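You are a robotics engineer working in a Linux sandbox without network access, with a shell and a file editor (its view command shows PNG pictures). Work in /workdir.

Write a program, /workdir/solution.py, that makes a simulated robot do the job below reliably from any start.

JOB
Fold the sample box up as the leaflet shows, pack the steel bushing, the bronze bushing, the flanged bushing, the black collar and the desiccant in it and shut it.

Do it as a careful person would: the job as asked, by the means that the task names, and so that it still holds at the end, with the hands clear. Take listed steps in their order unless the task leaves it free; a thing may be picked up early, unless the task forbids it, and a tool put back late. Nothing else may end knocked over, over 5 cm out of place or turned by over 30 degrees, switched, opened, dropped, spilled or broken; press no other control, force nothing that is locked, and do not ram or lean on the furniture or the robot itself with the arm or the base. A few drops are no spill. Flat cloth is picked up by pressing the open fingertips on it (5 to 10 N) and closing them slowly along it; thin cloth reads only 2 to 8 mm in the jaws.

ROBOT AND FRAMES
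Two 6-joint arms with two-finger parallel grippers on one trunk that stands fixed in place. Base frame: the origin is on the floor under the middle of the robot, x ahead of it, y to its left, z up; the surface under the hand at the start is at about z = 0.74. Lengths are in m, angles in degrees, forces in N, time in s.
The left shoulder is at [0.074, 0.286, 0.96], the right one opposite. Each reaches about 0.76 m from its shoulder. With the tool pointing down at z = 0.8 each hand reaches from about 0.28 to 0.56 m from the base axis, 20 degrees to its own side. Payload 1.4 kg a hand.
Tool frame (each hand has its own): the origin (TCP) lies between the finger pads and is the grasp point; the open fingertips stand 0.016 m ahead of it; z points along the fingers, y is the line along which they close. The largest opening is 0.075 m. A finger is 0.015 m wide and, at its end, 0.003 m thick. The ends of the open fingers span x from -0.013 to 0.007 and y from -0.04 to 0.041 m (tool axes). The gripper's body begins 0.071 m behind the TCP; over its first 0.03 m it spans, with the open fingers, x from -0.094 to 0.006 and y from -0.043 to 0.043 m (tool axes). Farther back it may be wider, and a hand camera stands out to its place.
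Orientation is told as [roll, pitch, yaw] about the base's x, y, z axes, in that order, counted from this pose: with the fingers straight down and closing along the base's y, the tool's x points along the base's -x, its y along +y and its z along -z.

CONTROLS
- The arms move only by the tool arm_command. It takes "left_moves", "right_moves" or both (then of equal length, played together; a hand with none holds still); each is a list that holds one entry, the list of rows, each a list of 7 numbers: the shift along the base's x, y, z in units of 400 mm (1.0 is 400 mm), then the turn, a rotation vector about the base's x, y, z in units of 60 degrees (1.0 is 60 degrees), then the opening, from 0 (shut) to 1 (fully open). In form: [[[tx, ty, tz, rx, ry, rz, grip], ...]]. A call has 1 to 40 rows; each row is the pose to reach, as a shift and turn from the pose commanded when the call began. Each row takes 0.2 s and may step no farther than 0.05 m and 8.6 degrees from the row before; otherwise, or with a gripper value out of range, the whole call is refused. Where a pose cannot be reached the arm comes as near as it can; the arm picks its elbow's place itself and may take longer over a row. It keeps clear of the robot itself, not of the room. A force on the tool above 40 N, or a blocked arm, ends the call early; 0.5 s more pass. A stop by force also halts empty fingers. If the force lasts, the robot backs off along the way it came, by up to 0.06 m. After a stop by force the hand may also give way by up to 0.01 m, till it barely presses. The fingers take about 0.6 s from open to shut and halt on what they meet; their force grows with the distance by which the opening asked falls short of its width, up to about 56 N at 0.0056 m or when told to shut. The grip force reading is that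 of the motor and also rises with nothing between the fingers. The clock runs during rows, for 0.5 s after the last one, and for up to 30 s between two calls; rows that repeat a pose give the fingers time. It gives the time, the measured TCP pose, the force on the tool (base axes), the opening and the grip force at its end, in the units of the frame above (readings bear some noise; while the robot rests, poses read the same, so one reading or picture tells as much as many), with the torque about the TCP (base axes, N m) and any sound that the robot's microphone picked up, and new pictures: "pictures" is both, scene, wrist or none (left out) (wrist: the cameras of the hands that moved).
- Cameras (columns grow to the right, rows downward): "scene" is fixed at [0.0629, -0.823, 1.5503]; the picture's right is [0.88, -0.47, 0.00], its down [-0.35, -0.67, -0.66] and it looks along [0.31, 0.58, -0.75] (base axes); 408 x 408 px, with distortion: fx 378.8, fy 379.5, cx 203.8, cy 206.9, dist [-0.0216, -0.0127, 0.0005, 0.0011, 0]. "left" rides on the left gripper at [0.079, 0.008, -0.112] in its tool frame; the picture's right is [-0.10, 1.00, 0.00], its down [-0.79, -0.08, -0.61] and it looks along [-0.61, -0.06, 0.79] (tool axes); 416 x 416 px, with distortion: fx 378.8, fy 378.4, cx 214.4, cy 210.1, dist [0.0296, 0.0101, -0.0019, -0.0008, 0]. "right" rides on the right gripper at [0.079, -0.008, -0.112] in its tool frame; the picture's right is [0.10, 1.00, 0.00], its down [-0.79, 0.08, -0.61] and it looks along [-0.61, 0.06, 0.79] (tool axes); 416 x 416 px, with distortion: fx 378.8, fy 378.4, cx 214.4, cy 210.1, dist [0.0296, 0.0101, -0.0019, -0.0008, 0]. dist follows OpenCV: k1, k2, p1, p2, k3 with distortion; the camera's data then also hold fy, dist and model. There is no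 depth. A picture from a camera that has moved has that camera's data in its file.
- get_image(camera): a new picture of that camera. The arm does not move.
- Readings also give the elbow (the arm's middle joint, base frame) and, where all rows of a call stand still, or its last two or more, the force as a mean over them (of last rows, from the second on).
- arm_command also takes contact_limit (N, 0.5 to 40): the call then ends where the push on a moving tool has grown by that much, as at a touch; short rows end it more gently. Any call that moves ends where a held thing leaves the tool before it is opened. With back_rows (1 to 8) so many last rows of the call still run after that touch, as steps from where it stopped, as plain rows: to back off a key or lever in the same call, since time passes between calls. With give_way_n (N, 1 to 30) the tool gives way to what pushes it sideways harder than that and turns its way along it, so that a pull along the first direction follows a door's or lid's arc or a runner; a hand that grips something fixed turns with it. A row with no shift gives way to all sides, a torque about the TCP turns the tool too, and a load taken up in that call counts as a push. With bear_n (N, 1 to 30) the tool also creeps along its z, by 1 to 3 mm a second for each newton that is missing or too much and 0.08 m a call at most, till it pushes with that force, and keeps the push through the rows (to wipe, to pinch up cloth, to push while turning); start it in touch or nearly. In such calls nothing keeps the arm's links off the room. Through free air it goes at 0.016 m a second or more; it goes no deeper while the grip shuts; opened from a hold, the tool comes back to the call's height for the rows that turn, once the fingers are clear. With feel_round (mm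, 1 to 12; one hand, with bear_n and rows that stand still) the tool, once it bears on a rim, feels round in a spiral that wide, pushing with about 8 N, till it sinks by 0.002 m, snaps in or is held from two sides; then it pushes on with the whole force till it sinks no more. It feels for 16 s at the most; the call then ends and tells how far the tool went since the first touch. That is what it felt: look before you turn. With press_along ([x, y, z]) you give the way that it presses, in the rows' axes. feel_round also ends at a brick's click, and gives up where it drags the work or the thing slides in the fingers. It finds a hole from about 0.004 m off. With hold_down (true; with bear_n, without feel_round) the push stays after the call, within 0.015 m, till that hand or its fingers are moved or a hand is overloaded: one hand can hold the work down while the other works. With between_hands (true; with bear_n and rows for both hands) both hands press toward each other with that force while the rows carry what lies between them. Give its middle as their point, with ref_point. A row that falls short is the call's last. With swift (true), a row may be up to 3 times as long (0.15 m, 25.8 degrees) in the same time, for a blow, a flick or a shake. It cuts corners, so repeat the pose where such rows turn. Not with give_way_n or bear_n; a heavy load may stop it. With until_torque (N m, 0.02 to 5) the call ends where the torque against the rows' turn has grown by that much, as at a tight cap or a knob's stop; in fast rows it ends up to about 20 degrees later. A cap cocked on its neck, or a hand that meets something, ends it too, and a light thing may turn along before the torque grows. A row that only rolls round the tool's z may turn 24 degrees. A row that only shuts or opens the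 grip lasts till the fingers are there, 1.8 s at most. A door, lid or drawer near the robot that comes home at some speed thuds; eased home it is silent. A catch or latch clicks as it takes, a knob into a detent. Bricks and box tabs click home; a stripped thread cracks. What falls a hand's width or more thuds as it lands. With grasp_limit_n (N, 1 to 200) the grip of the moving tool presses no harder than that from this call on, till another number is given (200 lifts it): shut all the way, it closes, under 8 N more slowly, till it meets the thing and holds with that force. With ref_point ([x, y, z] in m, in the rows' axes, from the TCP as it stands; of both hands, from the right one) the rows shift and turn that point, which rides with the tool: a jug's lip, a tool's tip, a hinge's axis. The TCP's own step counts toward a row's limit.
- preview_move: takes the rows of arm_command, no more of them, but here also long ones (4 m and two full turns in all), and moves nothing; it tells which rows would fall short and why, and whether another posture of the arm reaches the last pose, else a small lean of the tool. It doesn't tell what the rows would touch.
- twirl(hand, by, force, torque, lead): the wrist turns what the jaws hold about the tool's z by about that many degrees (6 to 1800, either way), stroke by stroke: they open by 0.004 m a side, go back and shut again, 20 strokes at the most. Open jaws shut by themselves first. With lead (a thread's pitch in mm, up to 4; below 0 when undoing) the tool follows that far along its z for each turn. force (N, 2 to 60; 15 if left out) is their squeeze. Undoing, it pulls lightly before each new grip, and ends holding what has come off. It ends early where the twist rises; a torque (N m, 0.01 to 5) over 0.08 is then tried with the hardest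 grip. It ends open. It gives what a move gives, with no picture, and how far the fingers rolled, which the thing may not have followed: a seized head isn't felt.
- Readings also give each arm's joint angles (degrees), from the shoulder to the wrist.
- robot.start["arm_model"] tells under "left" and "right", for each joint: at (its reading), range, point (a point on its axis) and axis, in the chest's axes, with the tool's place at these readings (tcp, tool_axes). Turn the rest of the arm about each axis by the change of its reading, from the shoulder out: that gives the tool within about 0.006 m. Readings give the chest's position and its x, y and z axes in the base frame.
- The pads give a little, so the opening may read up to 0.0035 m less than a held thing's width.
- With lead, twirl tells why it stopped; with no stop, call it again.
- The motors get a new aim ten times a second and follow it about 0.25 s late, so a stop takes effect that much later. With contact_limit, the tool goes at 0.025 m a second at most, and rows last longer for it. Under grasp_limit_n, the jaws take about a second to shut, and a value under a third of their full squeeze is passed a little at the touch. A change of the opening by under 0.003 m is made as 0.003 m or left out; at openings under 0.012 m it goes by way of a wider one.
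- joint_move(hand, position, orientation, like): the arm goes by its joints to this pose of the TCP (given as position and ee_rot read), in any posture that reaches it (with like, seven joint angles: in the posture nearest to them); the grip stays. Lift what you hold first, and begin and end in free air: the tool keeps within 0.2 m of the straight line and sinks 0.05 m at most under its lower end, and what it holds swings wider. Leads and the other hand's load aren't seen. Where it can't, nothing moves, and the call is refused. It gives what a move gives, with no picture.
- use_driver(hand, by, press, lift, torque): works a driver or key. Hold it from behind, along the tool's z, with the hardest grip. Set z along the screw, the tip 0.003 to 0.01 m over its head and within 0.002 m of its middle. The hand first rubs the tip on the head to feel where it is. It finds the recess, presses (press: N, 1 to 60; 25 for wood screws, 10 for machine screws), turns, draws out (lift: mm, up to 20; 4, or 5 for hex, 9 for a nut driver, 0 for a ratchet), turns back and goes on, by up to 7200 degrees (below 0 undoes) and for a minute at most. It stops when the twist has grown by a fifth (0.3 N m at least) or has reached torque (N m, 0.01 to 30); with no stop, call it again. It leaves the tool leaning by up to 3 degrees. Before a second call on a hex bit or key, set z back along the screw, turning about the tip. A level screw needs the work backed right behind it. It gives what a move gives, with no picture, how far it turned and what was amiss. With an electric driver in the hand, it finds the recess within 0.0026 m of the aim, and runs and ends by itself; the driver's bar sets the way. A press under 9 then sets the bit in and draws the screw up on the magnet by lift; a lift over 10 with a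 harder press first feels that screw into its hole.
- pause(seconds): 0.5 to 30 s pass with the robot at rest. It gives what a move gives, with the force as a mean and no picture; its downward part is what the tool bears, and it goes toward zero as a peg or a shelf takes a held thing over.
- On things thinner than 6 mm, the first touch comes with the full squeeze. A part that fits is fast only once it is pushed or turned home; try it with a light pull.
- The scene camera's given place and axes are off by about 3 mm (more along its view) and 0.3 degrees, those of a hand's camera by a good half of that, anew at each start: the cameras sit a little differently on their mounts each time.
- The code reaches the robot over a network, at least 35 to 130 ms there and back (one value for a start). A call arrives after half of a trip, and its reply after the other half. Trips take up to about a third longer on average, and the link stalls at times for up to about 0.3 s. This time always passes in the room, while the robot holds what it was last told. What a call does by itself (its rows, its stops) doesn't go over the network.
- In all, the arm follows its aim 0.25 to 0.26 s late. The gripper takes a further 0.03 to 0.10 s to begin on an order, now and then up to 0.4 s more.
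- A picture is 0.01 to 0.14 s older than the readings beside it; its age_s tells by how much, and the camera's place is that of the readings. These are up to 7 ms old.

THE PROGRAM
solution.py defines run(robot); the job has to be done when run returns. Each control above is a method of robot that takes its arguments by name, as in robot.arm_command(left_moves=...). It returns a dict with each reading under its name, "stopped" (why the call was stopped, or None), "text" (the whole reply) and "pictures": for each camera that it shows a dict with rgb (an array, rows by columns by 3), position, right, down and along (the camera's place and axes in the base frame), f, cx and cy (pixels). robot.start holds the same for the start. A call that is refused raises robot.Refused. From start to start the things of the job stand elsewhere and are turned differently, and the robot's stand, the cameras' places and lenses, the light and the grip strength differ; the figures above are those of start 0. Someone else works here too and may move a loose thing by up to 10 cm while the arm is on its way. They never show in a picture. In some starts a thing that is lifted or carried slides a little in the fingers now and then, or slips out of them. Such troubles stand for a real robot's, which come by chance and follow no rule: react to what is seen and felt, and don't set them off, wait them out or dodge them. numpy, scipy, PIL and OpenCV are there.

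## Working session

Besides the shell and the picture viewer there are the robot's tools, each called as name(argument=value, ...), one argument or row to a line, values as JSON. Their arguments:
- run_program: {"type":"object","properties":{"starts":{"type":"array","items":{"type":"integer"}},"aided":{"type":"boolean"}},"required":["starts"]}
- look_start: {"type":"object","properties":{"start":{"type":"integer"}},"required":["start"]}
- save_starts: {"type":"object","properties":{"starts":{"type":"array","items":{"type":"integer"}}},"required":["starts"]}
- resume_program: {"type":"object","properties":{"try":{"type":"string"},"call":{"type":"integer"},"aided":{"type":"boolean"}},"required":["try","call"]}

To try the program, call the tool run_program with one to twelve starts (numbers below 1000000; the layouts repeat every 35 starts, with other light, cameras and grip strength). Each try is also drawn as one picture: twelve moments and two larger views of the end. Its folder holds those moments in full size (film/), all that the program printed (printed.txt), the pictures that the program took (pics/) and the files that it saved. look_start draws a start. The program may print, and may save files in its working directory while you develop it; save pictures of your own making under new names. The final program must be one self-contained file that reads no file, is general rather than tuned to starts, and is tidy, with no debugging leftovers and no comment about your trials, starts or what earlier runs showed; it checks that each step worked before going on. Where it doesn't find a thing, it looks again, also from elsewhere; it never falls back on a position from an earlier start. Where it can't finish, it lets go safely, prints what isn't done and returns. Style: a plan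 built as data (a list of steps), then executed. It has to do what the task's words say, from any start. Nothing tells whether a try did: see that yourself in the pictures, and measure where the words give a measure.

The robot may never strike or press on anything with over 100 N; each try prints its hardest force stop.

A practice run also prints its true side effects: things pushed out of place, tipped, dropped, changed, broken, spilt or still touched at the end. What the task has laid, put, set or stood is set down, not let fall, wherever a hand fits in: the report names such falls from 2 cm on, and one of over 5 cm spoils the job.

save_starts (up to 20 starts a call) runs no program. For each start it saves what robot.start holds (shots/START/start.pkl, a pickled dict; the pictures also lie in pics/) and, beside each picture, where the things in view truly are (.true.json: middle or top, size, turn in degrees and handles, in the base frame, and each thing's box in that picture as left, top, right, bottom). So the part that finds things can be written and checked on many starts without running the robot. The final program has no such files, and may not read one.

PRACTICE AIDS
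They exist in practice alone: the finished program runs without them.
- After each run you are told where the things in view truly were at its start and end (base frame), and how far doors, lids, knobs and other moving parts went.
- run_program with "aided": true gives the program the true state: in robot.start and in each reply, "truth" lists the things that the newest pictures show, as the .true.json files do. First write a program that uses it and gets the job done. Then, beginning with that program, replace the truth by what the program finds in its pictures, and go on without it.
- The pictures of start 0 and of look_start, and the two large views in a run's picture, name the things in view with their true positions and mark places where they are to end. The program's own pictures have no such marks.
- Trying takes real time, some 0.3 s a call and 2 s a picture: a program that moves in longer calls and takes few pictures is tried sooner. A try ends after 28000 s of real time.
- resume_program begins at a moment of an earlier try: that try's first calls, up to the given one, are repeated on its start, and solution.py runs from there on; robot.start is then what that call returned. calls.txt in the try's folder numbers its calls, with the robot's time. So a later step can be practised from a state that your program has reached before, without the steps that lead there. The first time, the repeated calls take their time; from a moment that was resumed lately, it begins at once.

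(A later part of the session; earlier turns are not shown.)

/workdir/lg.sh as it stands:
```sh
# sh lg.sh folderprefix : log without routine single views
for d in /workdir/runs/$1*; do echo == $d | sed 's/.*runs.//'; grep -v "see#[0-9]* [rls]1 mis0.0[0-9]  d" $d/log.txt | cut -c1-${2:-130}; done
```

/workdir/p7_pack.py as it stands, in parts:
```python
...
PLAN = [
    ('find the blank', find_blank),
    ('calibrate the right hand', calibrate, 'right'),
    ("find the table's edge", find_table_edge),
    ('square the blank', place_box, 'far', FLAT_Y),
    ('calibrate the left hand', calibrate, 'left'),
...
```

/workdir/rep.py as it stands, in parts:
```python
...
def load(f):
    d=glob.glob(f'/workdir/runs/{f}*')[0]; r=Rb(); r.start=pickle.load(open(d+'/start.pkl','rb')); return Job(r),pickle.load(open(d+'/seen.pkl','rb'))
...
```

run_program(
  starts=[43,2,4,7,19,34],
  aided=true,
)

```text
start 43: the program ran to its end; ended at 3362 s after 1247 calls; force stops 2, the hardest at 40 N; side effects: none; picture: runs/090_start43/film.png
truly, at the start (base frame, m): sample box middle [0.463, -0.286, 0.741], turned 158.0 degrees; steel bushing middle [0.562, -0.028, 0.75], turned -143.0 degrees; sample box inside top [0.463, -0.288, 0.743], turned 158.0 degrees; bronze bushing middle [0.392, 0.102, 0.75], turned -161.0 degrees; flanged bushing middle [0.7, 0.034, 0.75], turned -60.0 degrees; black collar middle [0.444, -0.042, 0.748], turned -108.0 degrees; desiccant middle [0.401, 0.033, 0.75], turned 35.0 degrees; sample box right side middle [0.352, -0.241, 0.741], turned to 0.0 degrees (shut 90.0, open 0.0); sample box right back ear middle [0.313, -0.338, 0.741], turned to 0.0 degrees (shut 90.0, open 0.0); sample box right front ear middle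 [0.393, -0.142, 0.741], turned to -0.0 degrees (shut 90.0, open 0.0); sample box back wall middle [0.423, -0.384, 0.741], turned to -0.0 degrees (shut 90.0, open 0.0); sample box right lid wing middle [0.282, -0.438, 0.741], turned to 0.0 degrees (shut 90.0, open 0.0); sample box front wall middle [0.503, -0.189, 0.741], turned to -0.0 degrees (shut 90.0, open 0.0); sample box wall top middle [0.513, -0.164, 0.741], turned to -0.0 degrees (shut 90.0, open 0.0); sample box inner wall middle [0.523, -0.14, 0.741], turned to -0.0 degrees (shut 90.0, open 0.0); sample box lid middle [0.386, -0.476, 0.741], turned to -0.0 degrees (shut 90.0, open 0.0)
truly, at the end (base frame, m): sample box middle [0.385, -0.219, 0.741], turned 177.0 degrees; steel bushing middle [0.382, -0.197, 0.753], turned -175.0 degrees; sample box inside top [0.384, -0.22, 0.743], turned 177.0 degrees; bronze bushing middle [0.433, -0.2, 0.753], turned 161.0 degrees; flanged bushing middle [0.7, 0.034, 0.75], turned -60.0 degrees; black collar middle [0.496, 0.178, 0.748], turned -83.0 degrees; desiccant middle [0.401, 0.033, 0.75], turned 35.0 degrees; sample box lid flap middle [0.371, -0.445, 0.884], turned to 80.3 degrees (shut 90.0, open 0.0); sample box right lid wing middle [0.28, -0.382, 0.834], turned to 82.1 degrees (shut 90.0, open 0.0); sample box lid middle [0.374, -0.397, 0.819], turned to 3.7 degrees (shut 90.0, open 0.0); sample box left lid wing middle [0.469, -0.393, 0.834], turned to 82.1 degrees (shut 90.0, open 0.0); sample box right back ear middle [0.309, -0.295, 0.765], turned to 84.1 degrees (shut 90.0, open 0.0); sample box back wall middle [0.378, -0.319, 0.756], turned to 36.3 degrees (shut 90.0, open 0.0); sample box left back ear middle [0.45, -0.304, 0.765], turned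 to 84.0 degrees (shut 90.0, open 0.0); sample box right side middle [0.288, -0.213, 0.765], turned to 88.9 degrees (shut 90.0, open 0.0); sample box left side middle [0.481, -0.225, 0.765], turned to 88.8 degrees (shut 90.0, open 0.0)
truly, parts that move: sample box right side turns from 90 (shut) to 0 (open) degrees: 0 at the start, 0 to 137 on the way, 88.9 at the end; sample box right back ear turns from 90 (shut) to 0 (open) degrees: 0 at the start, -5.1 to 140.1 on the way, 84.1 at the end; sample box right front ear turns from 90 (shut) to 0 (open) degrees: -0 at the start, -5.1 to 139.5 on the way, 89.6 at the end; sample box back wall turns from 90 (shut) to 0 (open) degrees: -0 at the start, -0.7 to 37.3 on the way, 36.3 at the end; sample box right lid wing turns from 90 (shut) to 0 (open) degrees: 0 at the start, 0 to 138.6 on the way, 82.1 at the end; sample box front wall turns from 90 (shut) to 0 (open) degrees: -0 at the start, -1.4 to 91.5 on the way, 89.4 at the end; sample box wall top turns from 90 (shut) to 0 (open) degrees: -0 at the start, -0.1 to 89.9 on the way, 82.6 at the end; sample box inner wall turns from 90 (shut) to 0 (open) degrees: -0 at the start, -0.1 to 137.1 on the way, 96.5 at the end
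7: the near side does not stay up
14: the left hand has missed the front wall
22: the flanged bushing is out of reach
22: the flanged bushing is out of reach
22: the flanged bushing is out of reach
FAILED 22 pack the flanged bushing
t3361 cpu97 |385 -219 -3.5 0| fr=89 top=83 in=96 bk=36 lid=4 fl=80 ns=89 nfe=90 nbe=84 nw=82 fs=89 ffe=90 fbe=84 fw=82

start 2: the program ran to its end; ended at 2745 s after 1068 calls; force stops 1, the hardest at 40 N; side effects: none; picture: runs/090_start2/film.png
truly, at the start (base frame, m): sample box middle [0.512, -0.194, 0.741], turned -166.0 degrees; steel bushing middle [0.413, 0.177, 0.75], turned -48.0 degrees; sample box inside top [0.512, -0.196, 0.743], turned -166.0 degrees; bronze bushing middle [0.375, 0.106, 0.75], turned -72.0 degrees; flanged bushing middle [0.493, 0.368, 0.75], turned -14.0 degrees; black collar middle [0.538, 0.107, 0.748], turned 38.0 degrees; desiccant middle [0.461, 0.088, 0.75], turned 81.0 degrees; sample box right front ear middle [0.37, -0.118, 0.741], turned to -0.0 degrees (shut 90.0, open 0.0); sample box right side middle [0.395, -0.223, 0.741], turned to 0.0 degrees (shut 90.0, open 0.0); sample box wall top middle [0.48, -0.066, 0.741], turned to -0.0 degrees (shut 90.0, open 0.0); sample box front wall middle [0.487, -0.092, 0.741], turned to -0.0 degrees (shut 90.0, open 0.0); sample box inner wall middle [0.474, -0.04, 0.741], turned to 0.0 degrees (shut 90.0, open 0.0); sample box right back ear middle [0.42, -0.324, 0.741], turned to 0.0 degrees (shut 90.0, open 0.0); sample box back wall middle [0.537, -0.296, 0.741], turned to -0.0 degrees (shut 90.0, open 0.0); sample box left front ear middle [0.603, -0.061, 0.741], turned to -0.0 degrees (shut 90.0, open 0.0);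 sample box left side middle [0.628, -0.166, 0.741], turned to 0.0 degrees (shut 90.0, open 0.0)
truly, at the end (base frame, m): sample box middle [0.391, -0.228, 0.741], turned 177.0 degrees; steel bushing middle [0.395, -0.204, 0.753], turned -120.0 degrees; bronze bushing middle [0.45, -0.206, 0.753], turned 140.0 degrees; flanged bushing middle [0.415, -0.264, 0.753], turned -115.0 degrees; black collar middle [0.362, -0.26, 0.751], turned -107.0 degrees; sample box right back ear middle [0.317, -0.303, 0.765], turned to 89.8 degrees (shut 90.0, open 0.0); sample box back wall middle [0.387, -0.309, 0.765], turned to 89.9 degrees (shut 90.0, open 0.0); sample box right lid wing middle [0.298, -0.226, 0.767], turned to 87.7 degrees (shut 90.0, open 0.0); sample box lid middle [0.391, -0.233, 0.785], turned to 92.6 degrees (shut 90.0, open 0.0); sample box right side middle [0.295, -0.223, 0.765], turned to 89.5 degrees (shut 90.0, open 0.0); sample box left side middle [0.488, -0.232, 0.765], turned to 89.5 degrees (shut 90.0, open 0.0); sample box wall top middle [0.395, -0.149, 0.789], turned to 86.9 degrees (shut 90.0, open 0.0); sample box inner wall middle [0.395, -0.153, 0.766], turned to 92.2 degrees (shut 90.0, open 0.0); sample box front wall middle [0.395, -0.146, 0.765], turned to 89.4 degrees (shut 90.0, open 0.0)
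truly, parts that move: sample box right front ear turns from 90 (shut) to 0 (open) degrees: -0 at the start, -4.2 to 137.2 on the way, 89.6 at the end; sample box right side turns from 90 (shut) to 0 (open) degrees: 0 at the start, 0 to 136.5 on the way, 89.5 at the end; sample box wall top turns from 90 (shut) to 0 (open) degrees: -0 at the start, -0.1 to 90 on the way, 86.9 at the end; sample box front wall turns from 90 (shut) to 0 (open) degrees: -0 at the start, -0.5 to 91.1 on the way, 89.4 at the end; sample box inner wall turns from 90 (shut) to 0 (open) degrees: 0 at the start, -0.1 to 122.9 on the way, 92.2 at the end; sample box right back ear turns from 90 (shut) to 0 (open) degrees: 0 at the start, -4.2 to 139.3 on the way, 89.8 at the end; sample box back wall turns from 90 (shut) to 0 (open) degrees: -0 at the start, -0.7 to 89.9 on the way, 89.9 at the end; sample box left front ear turns from 90 (shut) to 0 (open) degrees: -0 at the start, -5.1 to 139.4 on the way, 89.6 at the end
t2744 cpu70 |391 -228 -2.8 0| fr=89 top=87 in=92 bk=90 lid=93 fl=88 ns=90 nfe=90 nbe=90 nw=88 fs=90 ffe=90 fbe=90 fw=88

start 4: the program ran to its end; ended at 2541 s after 954 calls; force stops 2, the hardest at 40 N; side effects: none; picture: runs/090_start4/film.png
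truly, at the start (base frame, m): sample box middle [0.405, -0.231, 0.741], turned -151.0 degrees; steel bushing middle [0.456, 0.292, 0.75], turned 147.0 degrees; sample box inside top [0.406, -0.232, 0.743], turned -151.0 degrees; bronze bushing middle [0.408, 0.17, 0.75], turned 95.0 degrees; flanged bushing middle [0.617, -0.09, 0.75], turned -158.0 degrees; black collar middle [0.461, 0.009, 0.748], turned -116.0 degrees; sample box front wall middle [0.354, -0.138, 0.741], turned to -0.0 degrees (shut 90.0, open 0.0); sample box wall top middle [0.341, -0.115, 0.741], turned to -0.0 degrees (shut 90.0, open 0.0); sample box right front ear middle [0.248, -0.194, 0.741], turned to -0.0 degrees (shut 90.0, open 0.0); sample box inner wall middle [0.329, -0.092, 0.741], turned to 0.0 degrees (shut 90.0, open 0.0); sample box right side middle [0.3, -0.288, 0.741], turned to 0.0 degrees (shut 90.0, open 0.0); sample box left front ear middle [0.458, -0.079, 0.741], turned to -0.0 degrees (shut 90.0, open 0.0); sample box left side middle [0.51, -0.173, 0.741], turned to 0.0 degrees (shut 90.0, open 0.0); sample box back wall middle [0.456, -0.323, 0.741], turned to -0.0 degrees (shut 90.0, open 0.0); sample box right back ear middle [0.35, -0.38, 0.741], turned to 0.0 degrees (shut 90.0, open 0.0); sample box left back ear middle [0.56, -0.265, 0.741], turned to 0.0 degrees (shut 90.0, open 0.0)
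truly, at the end (base frame, m): sample box middle [0.359, -0.238, 0.741], turned -175.0 degrees; steel bushing middle [0.456, 0.292, 0.75], turned 147.0 degrees; sample box inside top [0.359, -0.239, 0.743], turned -175.0 degrees; bronze bushing middle [0.408, 0.17, 0.75], turned 95.0 degrees; flanged bushing middle [0.617, -0.09, 0.75], turned -158.0 degrees; black collar middle [0.461, 0.009, 0.748], turned -116.0 degrees; desiccant middle [0.686, 0.061, 0.75], turned 168.0 degrees; sample box right back ear middle [0.291, -0.326, 0.769], turned to 82.5 degrees (shut 90.0, open 0.0); sample box right lid wing middle [0.267, -0.455, 0.742], turned to 0.2 degrees (shut 90.0, open 0.0); sample box lid middle [0.377, -0.442, 0.742], turned to -0.0 degrees (shut 90.0, open 0.0); sample box back wall middle [0.368, -0.343, 0.742], turned to 0.0 degrees (shut 90.0, open 0.0); sample box right side middle [0.259, -0.246, 0.765], turned to 79.8 degrees (shut 90.0, open 0.0); sample box lid flap middle [0.385, -0.537, 0.742], turned to 0.1 degrees (shut 90.0, open 0.0); sample box left back ear middle [0.442, -0.313, 0.77], turned to 80.2 degrees (shut 90.0, open 0.0); sample box left lid wing middle [0.487, -0.436, 0.742], turned to 0.2 degrees (shut 90.0, open 0.0); sample box right front ear middle [0.28, -0.162, 0.77], turned to 82.3 degrees (shut 90.0, open 0.0)
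truly, parts that move: sample box front wall turns from 90 (shut) to 0 (open) degrees: -0 at the start, -1.4 to 92 on the way, 52.8 at the end; sample box wall top turns from 90 (shut) to 0 (open) degrees: -0 at the start, -0.1 to 16.2 on the way, 5.8 at the end; sample box right front ear turns from 90 (shut) to 0 (open) degrees: -0 at the start, -5.6 to 138.7 on the way, 82.3 at the end; sample box inner wall turns from 90 (shut) to 0 (open) degrees: 0 at the start, -0.1 to 136.5 on the way, 81.6 at the end; sample box right side turns from 90 (shut) to 0 (open) degrees: 0 at the start, 0 to 137.2 on the way, 79.8 at the end; sample box left front ear turns from 90 (shut) to 0 (open) degrees: -0 at the start, -0.9 to 139.5 on the way, 94.4 at the end; sample box left side turns from 90 (shut) to 0 (open) degrees: 0 at the start, 0 to 128.3 on the way, 76.4 at the end; sample box back wall turns from 90 (shut) to 0 (open) degrees: -0 at the start, -0.7 to 0.8 on the way, 0 at the end
7: the near side does not stay up
14: row 1 (row 1: the arm would meet the robot's body; short by 0.011 m and 3.0 degrees)
14: row 1 (row 1: the arm would meet the robot's body; short by 0.012 m and 4.0 degrees)
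14: row 1 (row 1: the arm would meet the robot's body; short by 0.013 m and 4.0 degrees)
FAILED 14 roll in and lock the inner wall
t2541 cpu79 |359 -238 4.9 0| fr=53 top=6 in=82 ns=80 nfe=82 nbe=82 fs=76 ffe=94 fbe=80

start 7: the program ran to its end; ended at 3890 s after 1406 calls; force stops 1, the hardest at 40 N; side effects: none; picture: runs/090_start7/film.png
truly, at the start (base frame, m): sample box middle [0.472, -0.131, 0.741], turned -143.0 degrees; steel bushing middle [0.686, 0.183, 0.75], turned -14.0 degrees; sample box inside top [0.473, -0.133, 0.743], turned -143.0 degrees; bronze bushing middle [0.404, 0.323, 0.75], turned -47.0 degrees; flanged bushing middle [0.463, 0.151, 0.75], turned -43.0 degrees; black collar middle [0.548, 0.161, 0.748], turned -155.0 degrees; sample box right front ear middle [0.312, -0.118, 0.741], turned to -0.0 degrees (shut 90.0, open 0.0); sample box wall top middle [0.392, -0.026, 0.741], turned to -0.0 degrees (shut 90.0, open 0.0); sample box front wall middle [0.409, -0.047, 0.741], turned to -0.0 degrees (shut 90.0, open 0.0); sample box inner wall middle [0.377, -0.005, 0.741], turned to 0.0 degrees (shut 90.0, open 0.0); sample box right side middle [0.376, -0.204, 0.741], turned to 0.0 degrees (shut 90.0, open 0.0); sample box right back ear middle [0.44, -0.287, 0.741], turned to 0.0 degrees (shut 90.0, open 0.0); sample box left front ear middle [0.503, 0.027, 0.741], turned to -0.0 degrees (shut 90.0, open 0.0); sample box back wall middle [0.536, -0.215, 0.741], turned to -0.0 degrees (shut 90.0, open 0.0); sample box left side middle [0.568, -0.059, 0.741], turned to 0.0 degrees (shut 90.0, open 0.0); sample box left back ear middle [0.631, -0.143, 0.741], turned to 0.0 degrees (shut 90.0, open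 0.0)
truly, at the end (base frame, m): sample box middle [0.382, -0.229, 0.742], turned 179.0 degrees; steel bushing middle [0.686, 0.183, 0.75], turned -14.0 degrees; sample box inside top [0.382, -0.231, 0.743], turned 179.0 degrees; bronze bushing middle [0.404, 0.323, 0.75], turned -47.0 degrees; flanged bushing middle [0.463, 0.151, 0.75], turned -43.0 degrees; black collar middle [0.548, 0.161, 0.748], turned -155.0 degrees; desiccant middle [0.485, 0.25, 0.75], turned 16.0 degrees; sample box right lid wing middle [0.283, -0.435, 0.759], turned to 81.8 degrees (shut 90.0, open 0.0); sample box right back ear middle [0.31, -0.31, 0.765], turned to 80.8 degrees (shut 90.0, open 0.0); sample box lid middle [0.378, -0.434, 0.741], turned to 0.1 degrees (shut 90.0, open 0.0); sample box lid flap middle [0.376, -0.513, 0.76], turned to 81.1 degrees (shut 90.0, open 0.0); sample box back wall middle [0.38, -0.334, 0.742], turned to -0.1 degrees (shut 90.0, open 0.0); sample box left lid wing middle [0.473, -0.439, 0.759], turned to 79.3 degrees (shut 90.0, open 0.0); sample box left back ear middle [0.451, -0.313, 0.765], turned to 79.8 degrees (shut 90.0, open 0.0); sample box right side middle [0.285, -0.227, 0.765], turned to 89.1 degrees (shut 90.0, open 0.0); sample box left side middle [0.479, -0.231, 0.765], turned to 89.5 degrees (shut 90.0, open 0.0)
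truly, parts that move: sample box right front ear turns from 90 (shut) to 0 (open) degrees: -0 at the start, -3.2 to 140 on the way, 89.6 at the end; sample box wall top turns from 90 (shut) to 0 (open) degrees: -0 at the start, -0.1 to 93 on the way, 89.2 at the end; sample box front wall turns from 90 (shut) to 0 (open) degrees: -0 at the start, -0.4 to 91.2 on the way, 89.4 at the end; sample box inner wall turns from 90 (shut) to 0 (open) degrees: 0 at the start, -0.1 to 124 on the way, 89.9 at the end; sample box right side turns from 90 (shut) to 0 (open) degrees: 0 at the start, 0 to 136 on the way, 89.1 at the end; sample box right back ear turns from 90 (shut) to 0 (open) degrees: 0 at the start, -3.2 to 139.8 on the way, 80.8 at the end; sample box left front ear turns from 90 (shut) to 0 (open) degrees: -0 at the start, -0.2 to 139.5 on the way, 89.6 at the end; sample box back wall turns from 90 (shut) to 0 (open) degrees: -0 at the start, -0.9 to 0.6 on the way, -0.1 at the end
14: row 1 (row 1: the arm would meet the robot's body; short by 0.02 m and 2.0 degrees)
17: the far wing does not stay up
17: the far wing does not stay up
17: the far wing does not stay up
FAILED 17 fold up the far wing
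t3889 cpu96 |382 -229 -1.3 0| fr=89 top=89 in=90 fl=81 ns=89 nfe=90 nbe=81 nw=82 fs=90 ffe=90 fbe=80 fw=79

start 19: the program ran to its end; ended at 1585 s after 639 calls; force stops 1, the hardest at 40 N; side effects: none; picture: runs/090_start19/film.png
truly, at the start (base frame, m): sample box middle [0.468, -0.227, 0.741], turned 177.0 degrees; steel bushing middle [0.631, -0.086, 0.75], turned -84.0 degrees; sample box inside top [0.468, -0.229, 0.743], turned 177.0 degrees; bronze bushing middle [0.466, 0.159, 0.75], turned 41.0 degrees; flanged bushing middle [0.53, -0.014, 0.75], turned -91.0 degrees; black collar middle [0.419, 0.027, 0.748], turned -126.0 degrees; desiccant middle [0.701, 0.061, 0.75], turned -10.0 degrees; sample box right side middle [0.348, -0.221, 0.741], turned to 0.0 degrees (shut 90.0, open 0.0); sample box right back ear middle [0.343, -0.326, 0.741], turned to 0.0 degrees (shut 90.0, open 0.0); sample box right front ear middle [0.354, -0.114, 0.741], turned to -0.0 degrees (shut 90.0, open 0.0); sample box back wall middle [0.463, -0.332, 0.741], turned to -0.0 degrees (shut 90.0, open 0.0); sample box front wall middle [0.473, -0.122, 0.741], turned to -0.0 degrees (shut 90.0, open 0.0); sample box right lid wing middle [0.347, -0.43, 0.741], turned to 0.0 degrees (shut 90.0, open 0.0); sample box wall top middle [0.475, -0.095, 0.741], turned to -0.0 degrees (shut 90.0, open 0.0); sample box inner wall middle [0.476, -0.069, 0.741], turned to 0.0 degrees (shut 90.0, open 0.0); sample box lid middle [0.457, -0.432, 0.741], turned to 0.0 degrees (shut 90.0, open 0.0)
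truly, at the end (base frame, m): sample box middle [0.378, -0.244, 0.741], turned -176.0 degrees; steel bushing middle [0.631, -0.086, 0.75], turned -84.0 degrees; sample box inside top [0.378, -0.245, 0.743], turned -176.0 degrees; bronze bushing middle [0.466, 0.159, 0.75], turned 41.0 degrees; flanged bushing middle [0.53, -0.014, 0.75], turned -91.0 degrees; black collar middle [0.419, 0.027, 0.748], turned -126.0 degrees; sample box right back ear middle [0.309, -0.331, 0.77], turned to 81.3 degrees (shut 90.0, open 0.0); sample box right lid wing middle [0.283, -0.46, 0.742], turned to 0.2 degrees (shut 90.0, open 0.0); sample box lid middle [0.393, -0.448, 0.742], turned to -0.1 degrees (shut 90.0, open 0.0); sample box back wall middle [0.386, -0.349, 0.742], turned to 0.1 degrees (shut 90.0, open 0.0); sample box right side middle [0.277, -0.251, 0.765], turned to 79.0 degrees (shut 90.0, open 0.0); sample box lid flap middle [0.4, -0.544, 0.742], turned to 0.1 degrees (shut 90.0, open 0.0); sample box left back ear middle [0.46, -0.32, 0.77], turned to 80.5 degrees (shut 90.0, open 0.0); sample box left lid wing middle [0.503, -0.443, 0.742], turned to 0.2 degrees (shut 90.0, open 0.0); sample box right front ear middle [0.299, -0.167, 0.77], turned to 82.6 degrees (shut 90.0, open 0.0); sample box inner wall middle [0.371, -0.15, 0.8], turned to 70.9 degrees (shut 90.0, open 0.0)
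truly, parts that move: sample box right side turns from 90 (shut) to 0 (open) degrees: 0 at the start, 0 to 136.2 on the way, 79 at the end; sample box right back ear turns from 90 (shut) to 0 (open) degrees: 0 at the start, -3.5 to 139 on the way, 81.3 at the end; sample box right front ear turns from 90 (shut) to 0 (open) degrees: -0 at the start, -3.5 to 139.1 on the way, 82.6 at the end; sample box back wall turns from 90 (shut) to 0 (open) degrees: -0 at the start, -1 to 0.6 on the way, 0.1 at the end; sample box front wall turns from 90 (shut) to 0 (open) degrees: -0 at the start, -1.1 to 91.2 on the way, 52.3 at the end; sample box right lid wing turns from 90 (shut) to 0 (open) degrees: 0 at the start, 0 to 0.2 on the way, 0.2 at the end; sample box wall top turns from 90 (shut) to 0 (open) degrees: -0 at the start, -0.1 to 34.4 on the way, 18.3 at the end; sample box inner wall turns from 90 (shut) to 0 (open) degrees: 0 at the start, -0.1 to 119.7 on the way, 70.9 at the end
14: row 1 (row 1: the arm would meet the robot's body; short by 0.015 m and 2.0 degrees)
14: row 1 (row 1: the arm would meet the robot's body; short by 0.013 m and 3.0 degrees)
FAILED 14 roll in and lock the inner wall
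t1585 cpu60 |378 -244 4.2 0| fr=52 top=18 in=71 ns=79 nfe=83 nbe=81 fs=78 ffe=82 fbe=80

start 34: the program ran to its end; ended at 2494 s after 1012 calls; force stops 0; side effects: none; picture: runs/090_start34/film.png
truly, at the start (base frame, m): sample box middle [0.407, -0.271, 0.741], turned -170.0 degrees; steel bushing middle [0.327, -0.066, 0.75], turned -66.0 degrees; sample box inside top [0.407, -0.273, 0.743], turned -170.0 degrees; bronze bushing middle [0.478, 0.116, 0.75], turned 13.0 degrees; flanged bushing middle [0.53, 0.003, 0.75], turned 57.0 degrees; black collar middle [0.578, -0.077, 0.748], turned 94.0 degrees; desiccant middle [0.665, 0.015, 0.75], turned 141.0 degrees; sample box front wall middle [0.39, -0.167, 0.741], turned to -0.0 degrees (shut 90.0, open 0.0); sample box wall top middle [0.385, -0.141, 0.741], turned to -0.0 degrees (shut 90.0, open 0.0); sample box right front ear middle [0.271, -0.185, 0.741], turned to -0.0 degrees (shut 90.0, open 0.0); sample box inner wall middle [0.381, -0.115, 0.741], turned to 0.0 degrees (shut 90.0, open 0.0); sample box right side middle [0.289, -0.291, 0.741], turned to 0.0 degrees (shut 90.0, open 0.0); sample box left front ear middle [0.508, -0.145, 0.741], turned to -0.0 degrees (shut 90.0, open 0.0); sample box left side middle [0.526, -0.251, 0.741], turned to 0.0 degrees (shut 90.0, open 0.0); sample box back wall middle [0.425, -0.375, 0.741], turned to -0.0 degrees (shut 90.0, open 0.0); sample box right back ear middle [0.306, -0.394, 0.741], turned to 0.0 degrees (shut 90.0, open 0.0)
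truly, at the end (base frame, m): sample box middle [0.398, -0.223, 0.741], turned -180.0 degrees; desiccant middle [0.348, -0.198, 0.753], turned 79.0 degrees; sample box right back ear middle [0.328, -0.301, 0.765], turned to 90.0 degrees (shut 90.0, open 0.0); sample box back wall middle [0.398, -0.305, 0.765], turned to 90.5 degrees (shut 90.0, open 0.0); sample box right lid wing middle [0.306, -0.226, 0.767], turned to 87.7 degrees (shut 90.0, open 0.0); sample box right side middle [0.302, -0.223, 0.765], turned to 89.4 degrees (shut 90.0, open 0.0); sample box lid middle [0.398, -0.228, 0.785], turned to 92.0 degrees (shut 90.0, open 0.0); sample box left back ear middle [0.469, -0.301, 0.765], turned to 90.0 degrees (shut 90.0, open 0.0); sample box left lid wing middle [0.491, -0.225, 0.767], turned to 87.7 degrees (shut 90.0, open 0.0); sample box left side middle [0.495, -0.223, 0.765], turned to 89.4 degrees (shut 90.0, open 0.0); sample box wall top middle [0.398, -0.145, 0.789], turned to 88.0 degrees (shut 90.0, open 0.0); sample box inner wall middle [0.398, -0.148, 0.766], turned to 91.2 degrees (shut 90.0, open 0.0); sample box front wall middle [0.398, -0.141, 0.765], turned to 89.4 degrees (shut 90.0, open 0.0)
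truly, parts that move: sample box front wall turns from 90 (shut) to 0 (open) degrees: -0 at the start, -1.3 to 90.9 on the way, 89.4 at the end; sample box wall top turns from 90 (shut) to 0 (open) degrees: -0 at the start, -0.1 to 90.8 on the way, 88 at the end; sample box right front ear turns from 90 (shut) to 0 (open) degrees: -0 at the start, -3.8 to 137.6 on the way, 89.6 at the end; sample box inner wall turns from 90 (shut) to 0 (open) degrees: 0 at the start, -0.1 to 122.4 on the way, 91.2 at the end; sample box right side turns from 90 (shut) to 0 (open) degrees: 0 at the start, 0 to 137.2 on the way, 89.4 at the end; sample box left front ear turns from 90 (shut) to 0 (open) degrees: -0 at the start, -7.8 to 138.7 on the way, 89.6 at the end; sample box left side turns from 90 (shut) to 0 (open) degrees: 0 at the start, 0 to 138.2 on the way, 89.4 at the end; sample box back wall turns from 90 (shut) to 0 (open) degrees: -0 at the start, -2 to 90.5 on the way, 90.5 at the end
t2494 cpu68 |398 -223 -0.0 0| fr=89 top=88 in=91 bk=90 lid=92 fl=88 ns=89 nfe=90 nbe=90 nw=88 fs=89 ffe=90 fbe=90 fw=88
```

```bash
cd /workdir
sh lg.sh 090_start4 | grep -v "^== " > /tmp/l; sh lg.sh 090_start4_x 2>/dev/null >/dev/null; awk '/ 6 fold up the far/,/ 8 fold in/' runs/090_start4/log.txt | grep -v "r1 mis" | cut -c1-110; awk '/ 14 roll in/,0' runs/090_start4/log.txt | grep -v "r1 mis"| cut -c1-150
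```

```text
 197 6 fold up the far side call 91 
 214   see#17 s1 mis0.03  d26,3,0.4
 225   see#18 r2 mis0.01  d25,2,0.6
 269   see#20 r2 mis0.00  d22,2,1.0 at 365,-290,2 fs=5~1/7
 308   see#22 r2 mis0.00  d24,3,0.8 at 363,-291,3 fs=6~1/8
 370   see#24 r2 mis0.00  d26,4,1.0 at 355,-292,3 fs=27~2/29
 391   cut ['fold_up', 'bend', 'persist'] stopped in row 17 (right hand): the force on the tool passed its lim
 424   see#26 r2 mis0.02  d27,6,0.8 at 357,-296,4 fs=74~1/75
 452   see#28 r2 mis0.00  d29,3,1.1 at 365,-292,-1 fs=77~1/75
 497   see#30 r2 mis0.01  d37,3,0.6 at 360,-292,0 fs=87~1/76
 499 7 fold up the near side call 205 
 533   see#32 r2 mis0.01  d27,4,0.6 at 392,-295,0 fs=82~2/76
 583   see#34 r2 mis0.00  d29,3,0.3 at 392,-295,0 ns=14~2/15 fs=80~1/76
 650   see#36 r2 mis0.00  d29,4,0.6 at 406,-295,-1 ns=45~2/47 fs=80~1/76
 677   see#38 r2 mis0.01  d28,3,0.6 at 394,-296,0 fs=80~1/76
 677   reach (0, 1) 16 18
 721   see#40 r2 mis0.00  d29,2,0.4 at 388,-296,0 ns=75~1/76 fs=80~1/76
 773   see#42 r2 mis0.00  d27,2,0.5 at 387,-296,0 ns=80~1/81 fs=79~1/76
 825   see#44 r2 mis0.00  d27,2,0.5 at 385,-297,0 ns=80~1/81 fs=79~1/76
 877   see#46 r2 mis0.00  d28,3,0.5 at 384,-298,0 ns=80~1/81
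 929   see#48 r2 mis0.00  d28,2,0.4 at 382,-299,0 ns=80~1/81
 980   see#50 r2 mis0.00  d27,2,0.6 at 381,-299,0 ns=80~1/81
1032   see#52 r2 mis0.00  d27,3,0.6 at 379,-300,0 ns=80~1/81
1083   see#54 r2 mis0.00  d28,3,0.5 at 378,-301,0 ns=80~1/81
1135   see#56 r2 mis0.00  d27,2,0.6 at 376,-302,0 ns=80~1/81
1187   see#58 r2 mis0.00  d28,3,0.6 at 374,-302,0 ns=80~1/81
1187   TROUBLE the near side does not stay up
1215   see#59 r3 mis0.01  d26,2,0.8
1242   see#61 r2 mis0.01  d27,2,0.7 at 392,-288,0 fs=79~1/76
1286   see#63 r2 mis0.00  d27,2,0.3 at 390,-289,0 ns=80~1/81 fs=79~1/76
1338   see#65 r2 mis0.00  d27,2,0.6 at 388,-290,0 ns=80~1/82 fs=79~1/76
1390   see#67 r2 mis0.00  d27,2,0.6 at 387,-290,0 ns=80~1/82 fs=79~2/76
1442   see#69 r2 mis0.00  d27,2,0.6 at 385,-291,0 ns=81~1/82
1494   see#71 r2 mis0.00  d26,1,0.4 at 384,-292,0 ns=80~1/82
1546   see#73 r2 mis0.00  d27,2,0.8 at 382,-292,0 ns=80~1/82
1598   see#75 r2 mis0.00  d26,2,0.6 at 380,-293,0 ns=80~1/82
1650   see#77 r2 mis0.00  d27,2,0.7 at 378,-294,0 ns=80~1/82
1673   cut ['fold_up', 'sweep', 'persist'] stopped in row 23 (right hand): the force on the tool passed its li
1704   see#79 r2 mis0.01  d21,1,1.5 at 397,-296,-1 ns=87~1/82
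1705 8 fold in the near back ear call 603 
2209 14 roll in and lock the inner wall call 786 
2242   see#103 r2 mis0.02  d26,6,1.0 at 367,-235,0 fr=39~1/40 fs=80~2/76 ffe=78~1/83
2289   see#106 r2 mis0.02  d27,6,0.8 at 364,-235,1 fr=39~1/39 ns=82~1/82 fs=80~1/76 ffe=78~1/83
2322   cut ['lock_front', 'roll_in', 'persist'] row 6 (row 6: the arm would meet the robot's body; short by 0.003 m and 4.0 degrees)
2323   cut ['lock_front', 'roll_in', 'persist'] row 1 (row 1: the arm would meet the robot's body; short by 0.011 m and 3.0 degrees)
2323   TROUBLE row 1 (row 1: the arm would meet the robot's body; short by 0.011 m and 3.0 degrees)
2324   cut ['attempt', 'let_go', 'persist'] row 1 (row 1: the arm would meet the robot's body; short by 0.009 m and 1.0 degrees)
2355   see#108 r3 mis0.02  d27,11,1.1 at 363,-235,1 fr=56~1/52 top=12~3/6 in=76~2/82 ffe=78~2/83
2390   see#111 r2 mis0.01  d29,7,1.2 at 360,-236,3 fr=50~1/51 top=12~3/6 in=76~2/82 ns=82~1/82 fs=80~2/76 ffe=78~2/83
2424   cut ['lock_front', 'roll_in', 'persist'] row 5 (row 5: the arm would meet the robot's body; short by 0.003 m and 4.0 degrees)
2425   cut ['lock_front', 'roll_in', 'persist'] row 1 (row 1: the arm would meet the robot's body; short by 0.012 m and 4.0 degrees)
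2425   TROUBLE row 1 (row 1: the arm would meet the robot's body; short by 0.012 m and 4.0 degrees)
2426   cut ['attempt', 'let_go', 'persist'] row 1 (row 1: the arm would meet the robot's body; short by 0.009 m and 1.0 degrees)
2456   see#113 r3 mis0.02  d27,7,1.1 at 359,-236,3 fr=52~1/53 top=13~3/6 in=75~2/82 ffe=78~2/83
2491   see#116 r2 mis0.02  d28,7,1.1 at 358,-237,4 fr=50~1/51 top=14~2/6 in=75~2/82 ns=82~1/82 fs=80~2/76 ffe=78~2/83
2525   cut ['lock_front', 'roll_in', 'persist'] row 4 (row 4: the arm would meet the robot's body; short by 0.003 m and 5.0 degrees)
2526   cut ['lock_front', 'roll_in', 'persist'] row 1 (row 1: the arm would meet the robot's body; short by 0.013 m and 4.0 degrees)
2526   TROUBLE row 1 (row 1: the arm would meet the robot's body; short by 0.013 m and 4.0 degrees)
2527   cut ['attempt', 'let_go', 'persist'] row 1 (row 1: the arm would meet the robot's body; short by 0.009 m and 2.0 degrees)
```

```bash
cd /workdir; for s in 4 7 19 43 2 34; do echo == $s; grep "sweep:11[0-9]* \|bend:11[0-9]* " runs/090_start$s/trace.txt | grep "=1[0-9][0-9]" | awk '{o=$1" "$4; for(i=5;i<=NF;i++){ if($i ~ /^[wg][0-9]/) o=o" "$i; if ($i ~ /^(fs|ns|nw|fw|fl)=1[0-9][0-9]/) o=o" "$i}; print o}' | sed 's/:11[0-9]*//' | paste - - - - | cut -c1-150; done
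```

```text
== 4
163 bend w4.6 g33 fs=116	164 bend w8.4 g36 fs=124	281 bend w2.3 g33 ns=129	744 bend w2.3 g29
== 7
183 bend w5.4 g51 fs=127	269 bend w2.1 g37 ns=125	435 bend w2.1 g51	696 bend w2.1 g51 nw=132
764 bend w6.5 g52 fl=124	879 bend w6.8 g51 fw=128		
== 19
182 bend w7.2 g50 fs=131	283 bend w2.1 g50 ns=126	478 bend w2.1 g50	
== 43
171 bend w12.4 g36 fs=126	285 bend w2.2 g33 ns=130	656 bend w2.5 g30	919 bend w2.2 g33 nw=132
987 bend w11.5 g34 fl=122	1098 bend w2.2 g31 fw=138		
== 2
173 bend w9.6 g38 fs=126	229 bend w2.3 g32 ns=134	604 bend w2.3 g35 nw=139	687 bend w9.2 g43 fl=123
801 bend w10.2 g40 fw=126			
== 34
151 bend w2.5 g43 fs=138	223 bend w2.0 g53 ns=137	370 bend w2.0 g53	557 bend w2.2 g54 nw=141
637 bend w2.2 g53 fl=142	639 bend w2.2 g52 fl=138	763 bend w2.2 g53 fw=144	765 bend w2.2 g54 fw=144
```

```bash
cd /workdir; for s in 4 7 19 43 2 34; do echo == $s; grep -m6 "see#.* [rl][2-9] \|edge 0" runs/090_start$s/log.txt | cut -c1-60 | paste - - - ; python3 - <<E
import pickle,numpy as np
np.set_printoptions(precision=1,suppress=True,linewidth=200)
for k in (2,14):
    S=pickle.load(open(f'runs/090_start$s/state{k}.pkl','rb')); e=S['errors']; sd=np.sqrt(S['cov'].diagonal())
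    print(k,'R',np.degrees(e[12:18]),e[18:21]*1000,np.degrees(e[21:24]),'L',np.degrees(e[:6]),'S',e[30:33]*1000,np.degrees(e[33:36]),'sd',np.degrees(sd[12:16]),sd[36:38]*1000)
E
done
```

```text
== 4
  51   see#0 r8 mis0.01  d27,-5,-0.2	  63 3 square the blank call 34 edge 0.288	  98   see#3 r2 mis0.01  d27,-6,-0.7
 138   see#4 l8 mis0.02  d24,3,1.4	 225   see#18 r2 mis0.01  d25,2,0.6	 269   see#20 r2 mis0.00  d22,2,1.0 at 365,-290,2 fs=5~1/7
2 R [-0.2  1.  -1.8 -4.5  1.6  2.3] [-1.4 -0.4  3.3] [-0.1 -0.4 -0. ] L [ 0.   0.8 -1.3  1.5  0.   0. ] S [ 9.1 -6.9  9.1] [0.4 0.6 0. ] sd [0.5 0.2 0.3 0.3] [1.1 3.3]
14 R [ 1.1  0.5 -1.6 -4.6  1.6  2.5] [-2.  -0.8  4.2] [-0.3 -0.2 -0.1] L [-1.7  1.1 -1.6 -0.   1.5  2.6] S [ 13.2 -10.5  16.7] [ 0.3 -0.  -0.6] sd [0.3 0.1 0.2 0.2] [1.1 2.2]
== 7
  64   see#0 r8 mis0.02  d8,-1,-0.2	  76 3 square the blank call 38 edge 0.318	 104   see#3 r2 mis0.01  d7,-5,-0.0
 142   see#6 r2 mis0.01  d7,-4,-0.0	 182   see#7 l8 mis0.02  d6,0,0.6	 239   see#13 r2 mis0.00  d5,-1,0.8 at 380,-288,4 fs=4~1/4
2 R [ 0.6  0.7 -1.2 -0.7  2.5  0.4] [-0.  -0.2  1.9] [-0.3 -0.3 -0.2] L [ 0.   0.8 -1.3  1.5  0.   0. ] S [1.6 1.2 1.1] [-0.2  0.1  0. ] sd [0.5 0.2 0.3 0.2] [1.9 3.8]
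14 R [ 1.1  0.7 -1.4 -0.6  2.5  0.5] [0.1 0.2 2.1] [-0.2 -0.3 -0.2] L [-0.6  0.9 -0.9  0.4  1.3 -1.7] S [3.3 2.7 7. ] [-0.2 -0.  -0.5] sd [0.3 0.1 0.2 0.2] [1.2 1.9]
== 19
  61   see#0 r8 mis0.02  d10,0,-0.3	  74 3 square the blank call 36 edge 0.326	 102   see#3 r2 mis0.01  d10,-1,-0.4
 144   see#4 l8 mis0.02  d8,1,0.2	 239   see#17 r2 mis0.00  d7,3,0.5 at 379,-278,0 fs=4~1/5	 276   see#19 r2 mis0.00  d8,3,0.7 at 377,-278,0 fs=5~1/5
2 R [-0.5  0.2 -0.4 -1.8 -1.4 -1.5] [ 0.2 -1.7  0.3] [-0.  -0.2  0. ] L [ 0.   0.8 -1.3  1.5  0.   0. ] S [ 2.4 -1.5  3.1] [0.1 0.3 0. ] sd [0.5 0.2 0.3 0.2] [1.1 3.9]
14 R [-0.1  0.4 -0.7 -1.8 -1.5 -1.7] [ 0.4 -1.4 -0.1] [ 0.1 -0.2  0. ] L [-1.6  1.3 -1.   0.9 -0.6 -0.6] S [ 4.  -2.4  7.7] [ 0.1  0.2 -0.2] sd [0.3 0.1 0.2 0.2] [1.4 1.9]
== 43
  68   see#0 r8 mis0.01  d7,-7,-0.3	  80 3 square the blank call 36 edge 0.314	 110   see#3 r2 mis0.01  d7,-6,-0.2
 150   see#4 l8 mis0.02  d9,-12,-0.7	 241   see#13 r2 mis0.00  d6,-10,-0.7 at 382,-277,-5 fs=5~1/	 287   see#15 r2 mis0.00  d7,-10,-0.5 at 377,-278,-4 fs=10~1
2 R [ 0.2  0.5 -1.1 -0.6  1.5 -2.5] [ 0.4 -0.3  0.9] [ 0.  -0.3  0. ] L [ 0.   0.8 -1.3  1.5  0.   0. ] S [1.8 0.1 0.5] [-0.   0.1  0. ] sd [0.4 0.2 0.3 0.2] [0.9 3.2]
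14 R [-0.6  0.4 -1.2 -0.7  1.4 -2.6] [ 0.3 -0.8  1.3] [-0.2 -0.3  0. ] L [ 1.   0.9 -1.4 -3.1  0.8  3.2] S [ 2.2  1.8 -2. ] [-0.   0.3  0.4] sd [0.3 0.1 0.2 0.2] [1.2 2. ]
== 2
  52   see#0 r8 mis0.02  d3,-5,-0.4	  66 3 square the blank call 34 edge 0.264	  93   see#3 r2 mis0.01  d2,-5,-0.4
 132   see#6 r2 mis0.01  d2,-5,-0.3	 173   see#7 l8 mis0.03  d1,-3,-0.0	 253   see#14 r2 mis0.00  d-1,-5,0.2 at 379,-286,0 fs=5~1/6
2 R [ 0.6  0.4 -0.8 -0.1  2.7 -0.1] [1.5 2.8 2. ] [-0.  -0.5 -0.1] L [ 0.   0.8 -1.3  1.5  0.   0. ] S [ 3.  -0.4  1. ] [0.1 0.3 0. ] sd [0.4 0.2 0.3 0.2] [1.3 3.4]
14 R [ 0.8  0.5 -1.   0.1  2.5 -0.6] [1.5 2.8 3. ] [-0.  -0.6  0. ] L [ 0.   0.9 -0.9  0.6  2.  -1. ] S [4.2 0.3 2.2] [ 0.1  0.1 -0.3] sd [0.3 0.1 0.2 0.2] [1.4 1.8]
== 34
  65   see#0 r8 mis0.01  d-10,-4,-0.0	  81 3 square the blank call 36 edge 0.246	 119   see#1 l8 mis0.02  d-9,-8,-0.8
 199   see#9 r2 mis0.00  d-12,-5,-1.1 at 404,-271,10 fs=4~1/	 237   see#11 r2 mis0.00  d-11,-4,-1.1 at 398,-272,10 fs=7~1	 298   see#13 r2 mis0.00  d-10,-4,-1.0 at 386,-275,11 fs=31~
2 R [ 0.7  0.9 -0.8  2.6  1.9 -4.1] [ 1.1 -2.   2.1] [-0.3 -0.2 -0.1] L [ 0.   0.8 -1.3  1.5  0.   0. ] S [-4.   1.2 -5.2] [ 0.1 -0.3  0. ] sd [0.4 0.2 0.3 0.3] [0.9 2.7]
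14 R [ 0.1  0.9 -1.1  2.6  2.1 -4.2] [ 1.2 -1.9  2.8] [-0.2 -0.2 -0.1] L [ 1.2  0.6 -0.6 -0.   1.9  1.3] S [-4.5  2.8 -7.6] [ 0.1 -0.1  0.3] sd [0.3 0.2 0.2 0.2] [1.5 1.8]
```

```bash
cd /workdir; for s in 4 7 19 43 2 34; do echo == $s; grep "sweep:12[0-9]* " runs/090_start$s/trace.txt | grep "s=1[0-9][0-9]\|w=1[0-9][0-9]\|fl=1[0-9][0-9]" | awk '{o=$1; for(i=5;i<=NF;i++){ if($i ~ /^[wg][0-9]/) o=o" "$i; if ($i ~ /^(fs|ns|nw|fw|fl)=1[0-9][0-9]/) o=o" "$i}; print o}' | head -14 | paste - - - - - | cut -c1-150; done
```

```text
== 4
197 w24.3 g2 fs=128	298 w23.9 g3 ns=136	314 w22.8 g3 ns=136	330 w23.2 g4 ns=136	346 w23.9 g1 ns=135
362 w22.4 g3 ns=136	378 w24.7 g3 ns=136	394 w24.7 g3 ns=136	410 w22.4 g3 ns=136	426 w24.3 g2 ns=135
464 w24.3 g0 ns=135	480 w22.8 g4 ns=137	496 w23.2 g4 ns=137	512 w23.2 g4 ns=137	
== 7
214 w24.5 g1 fs=134	288 w23.5 g4 ns=136	712 w23.5 g0 nw=139	779 w23.7 g0 fl=138	894 w24.4 g1 fw=134
908 w24.3 g0 fw=132	923 w24.0 g1 fw=130	952 w23.8 g1 fw=128	966 w24.2 g0 fw=131	980 w23.5 g0 fw=130
995 w23.4 g0 fw=128	1017 w23.4 g0 fw=127	1031 w23.7 g1 fw=130	1045 w23.5 g1 fw=132	
== 19
197 w22.5 g2 fs=130	299 w22.5 g4 ns=136			
== 43
186 w22.6 g1 fs=123	202 w24.5 g1 fs=130	302 w23.2 g4 ns=136	318 w23.2 g4 ns=137	334 w23.2 g4 ns=136
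350 w23.2 g4 ns=137	366 w23.2 g3 ns=137	382 w22.9 g4 ns=137	398 w23.2 g4 ns=136	415 w22.6 g4 ns=136
433 w23.2 g4 ns=137	471 w23.2 g4 ns=136	487 w23.6 g3 ns=137	503 w31.0 g1 ns=117	
== 2
189 w22.8 g4 fs=137	246 w22.4 g4 ns=136	278 w23.4 g4 ns=136	294 w22.8 g3 ns=136	622 w23.8 g0 nw=140
702 w24.8 g0 fl=140	819 w24.4 g2 fw=133	834 w24.8 g2 fw=135	849 w24.8 g1 fw=138	
== 34
184 w24.8 g4 fs=136	238 w24.5 g0 ns=132	573 w24.1 g0 nw=136		
```

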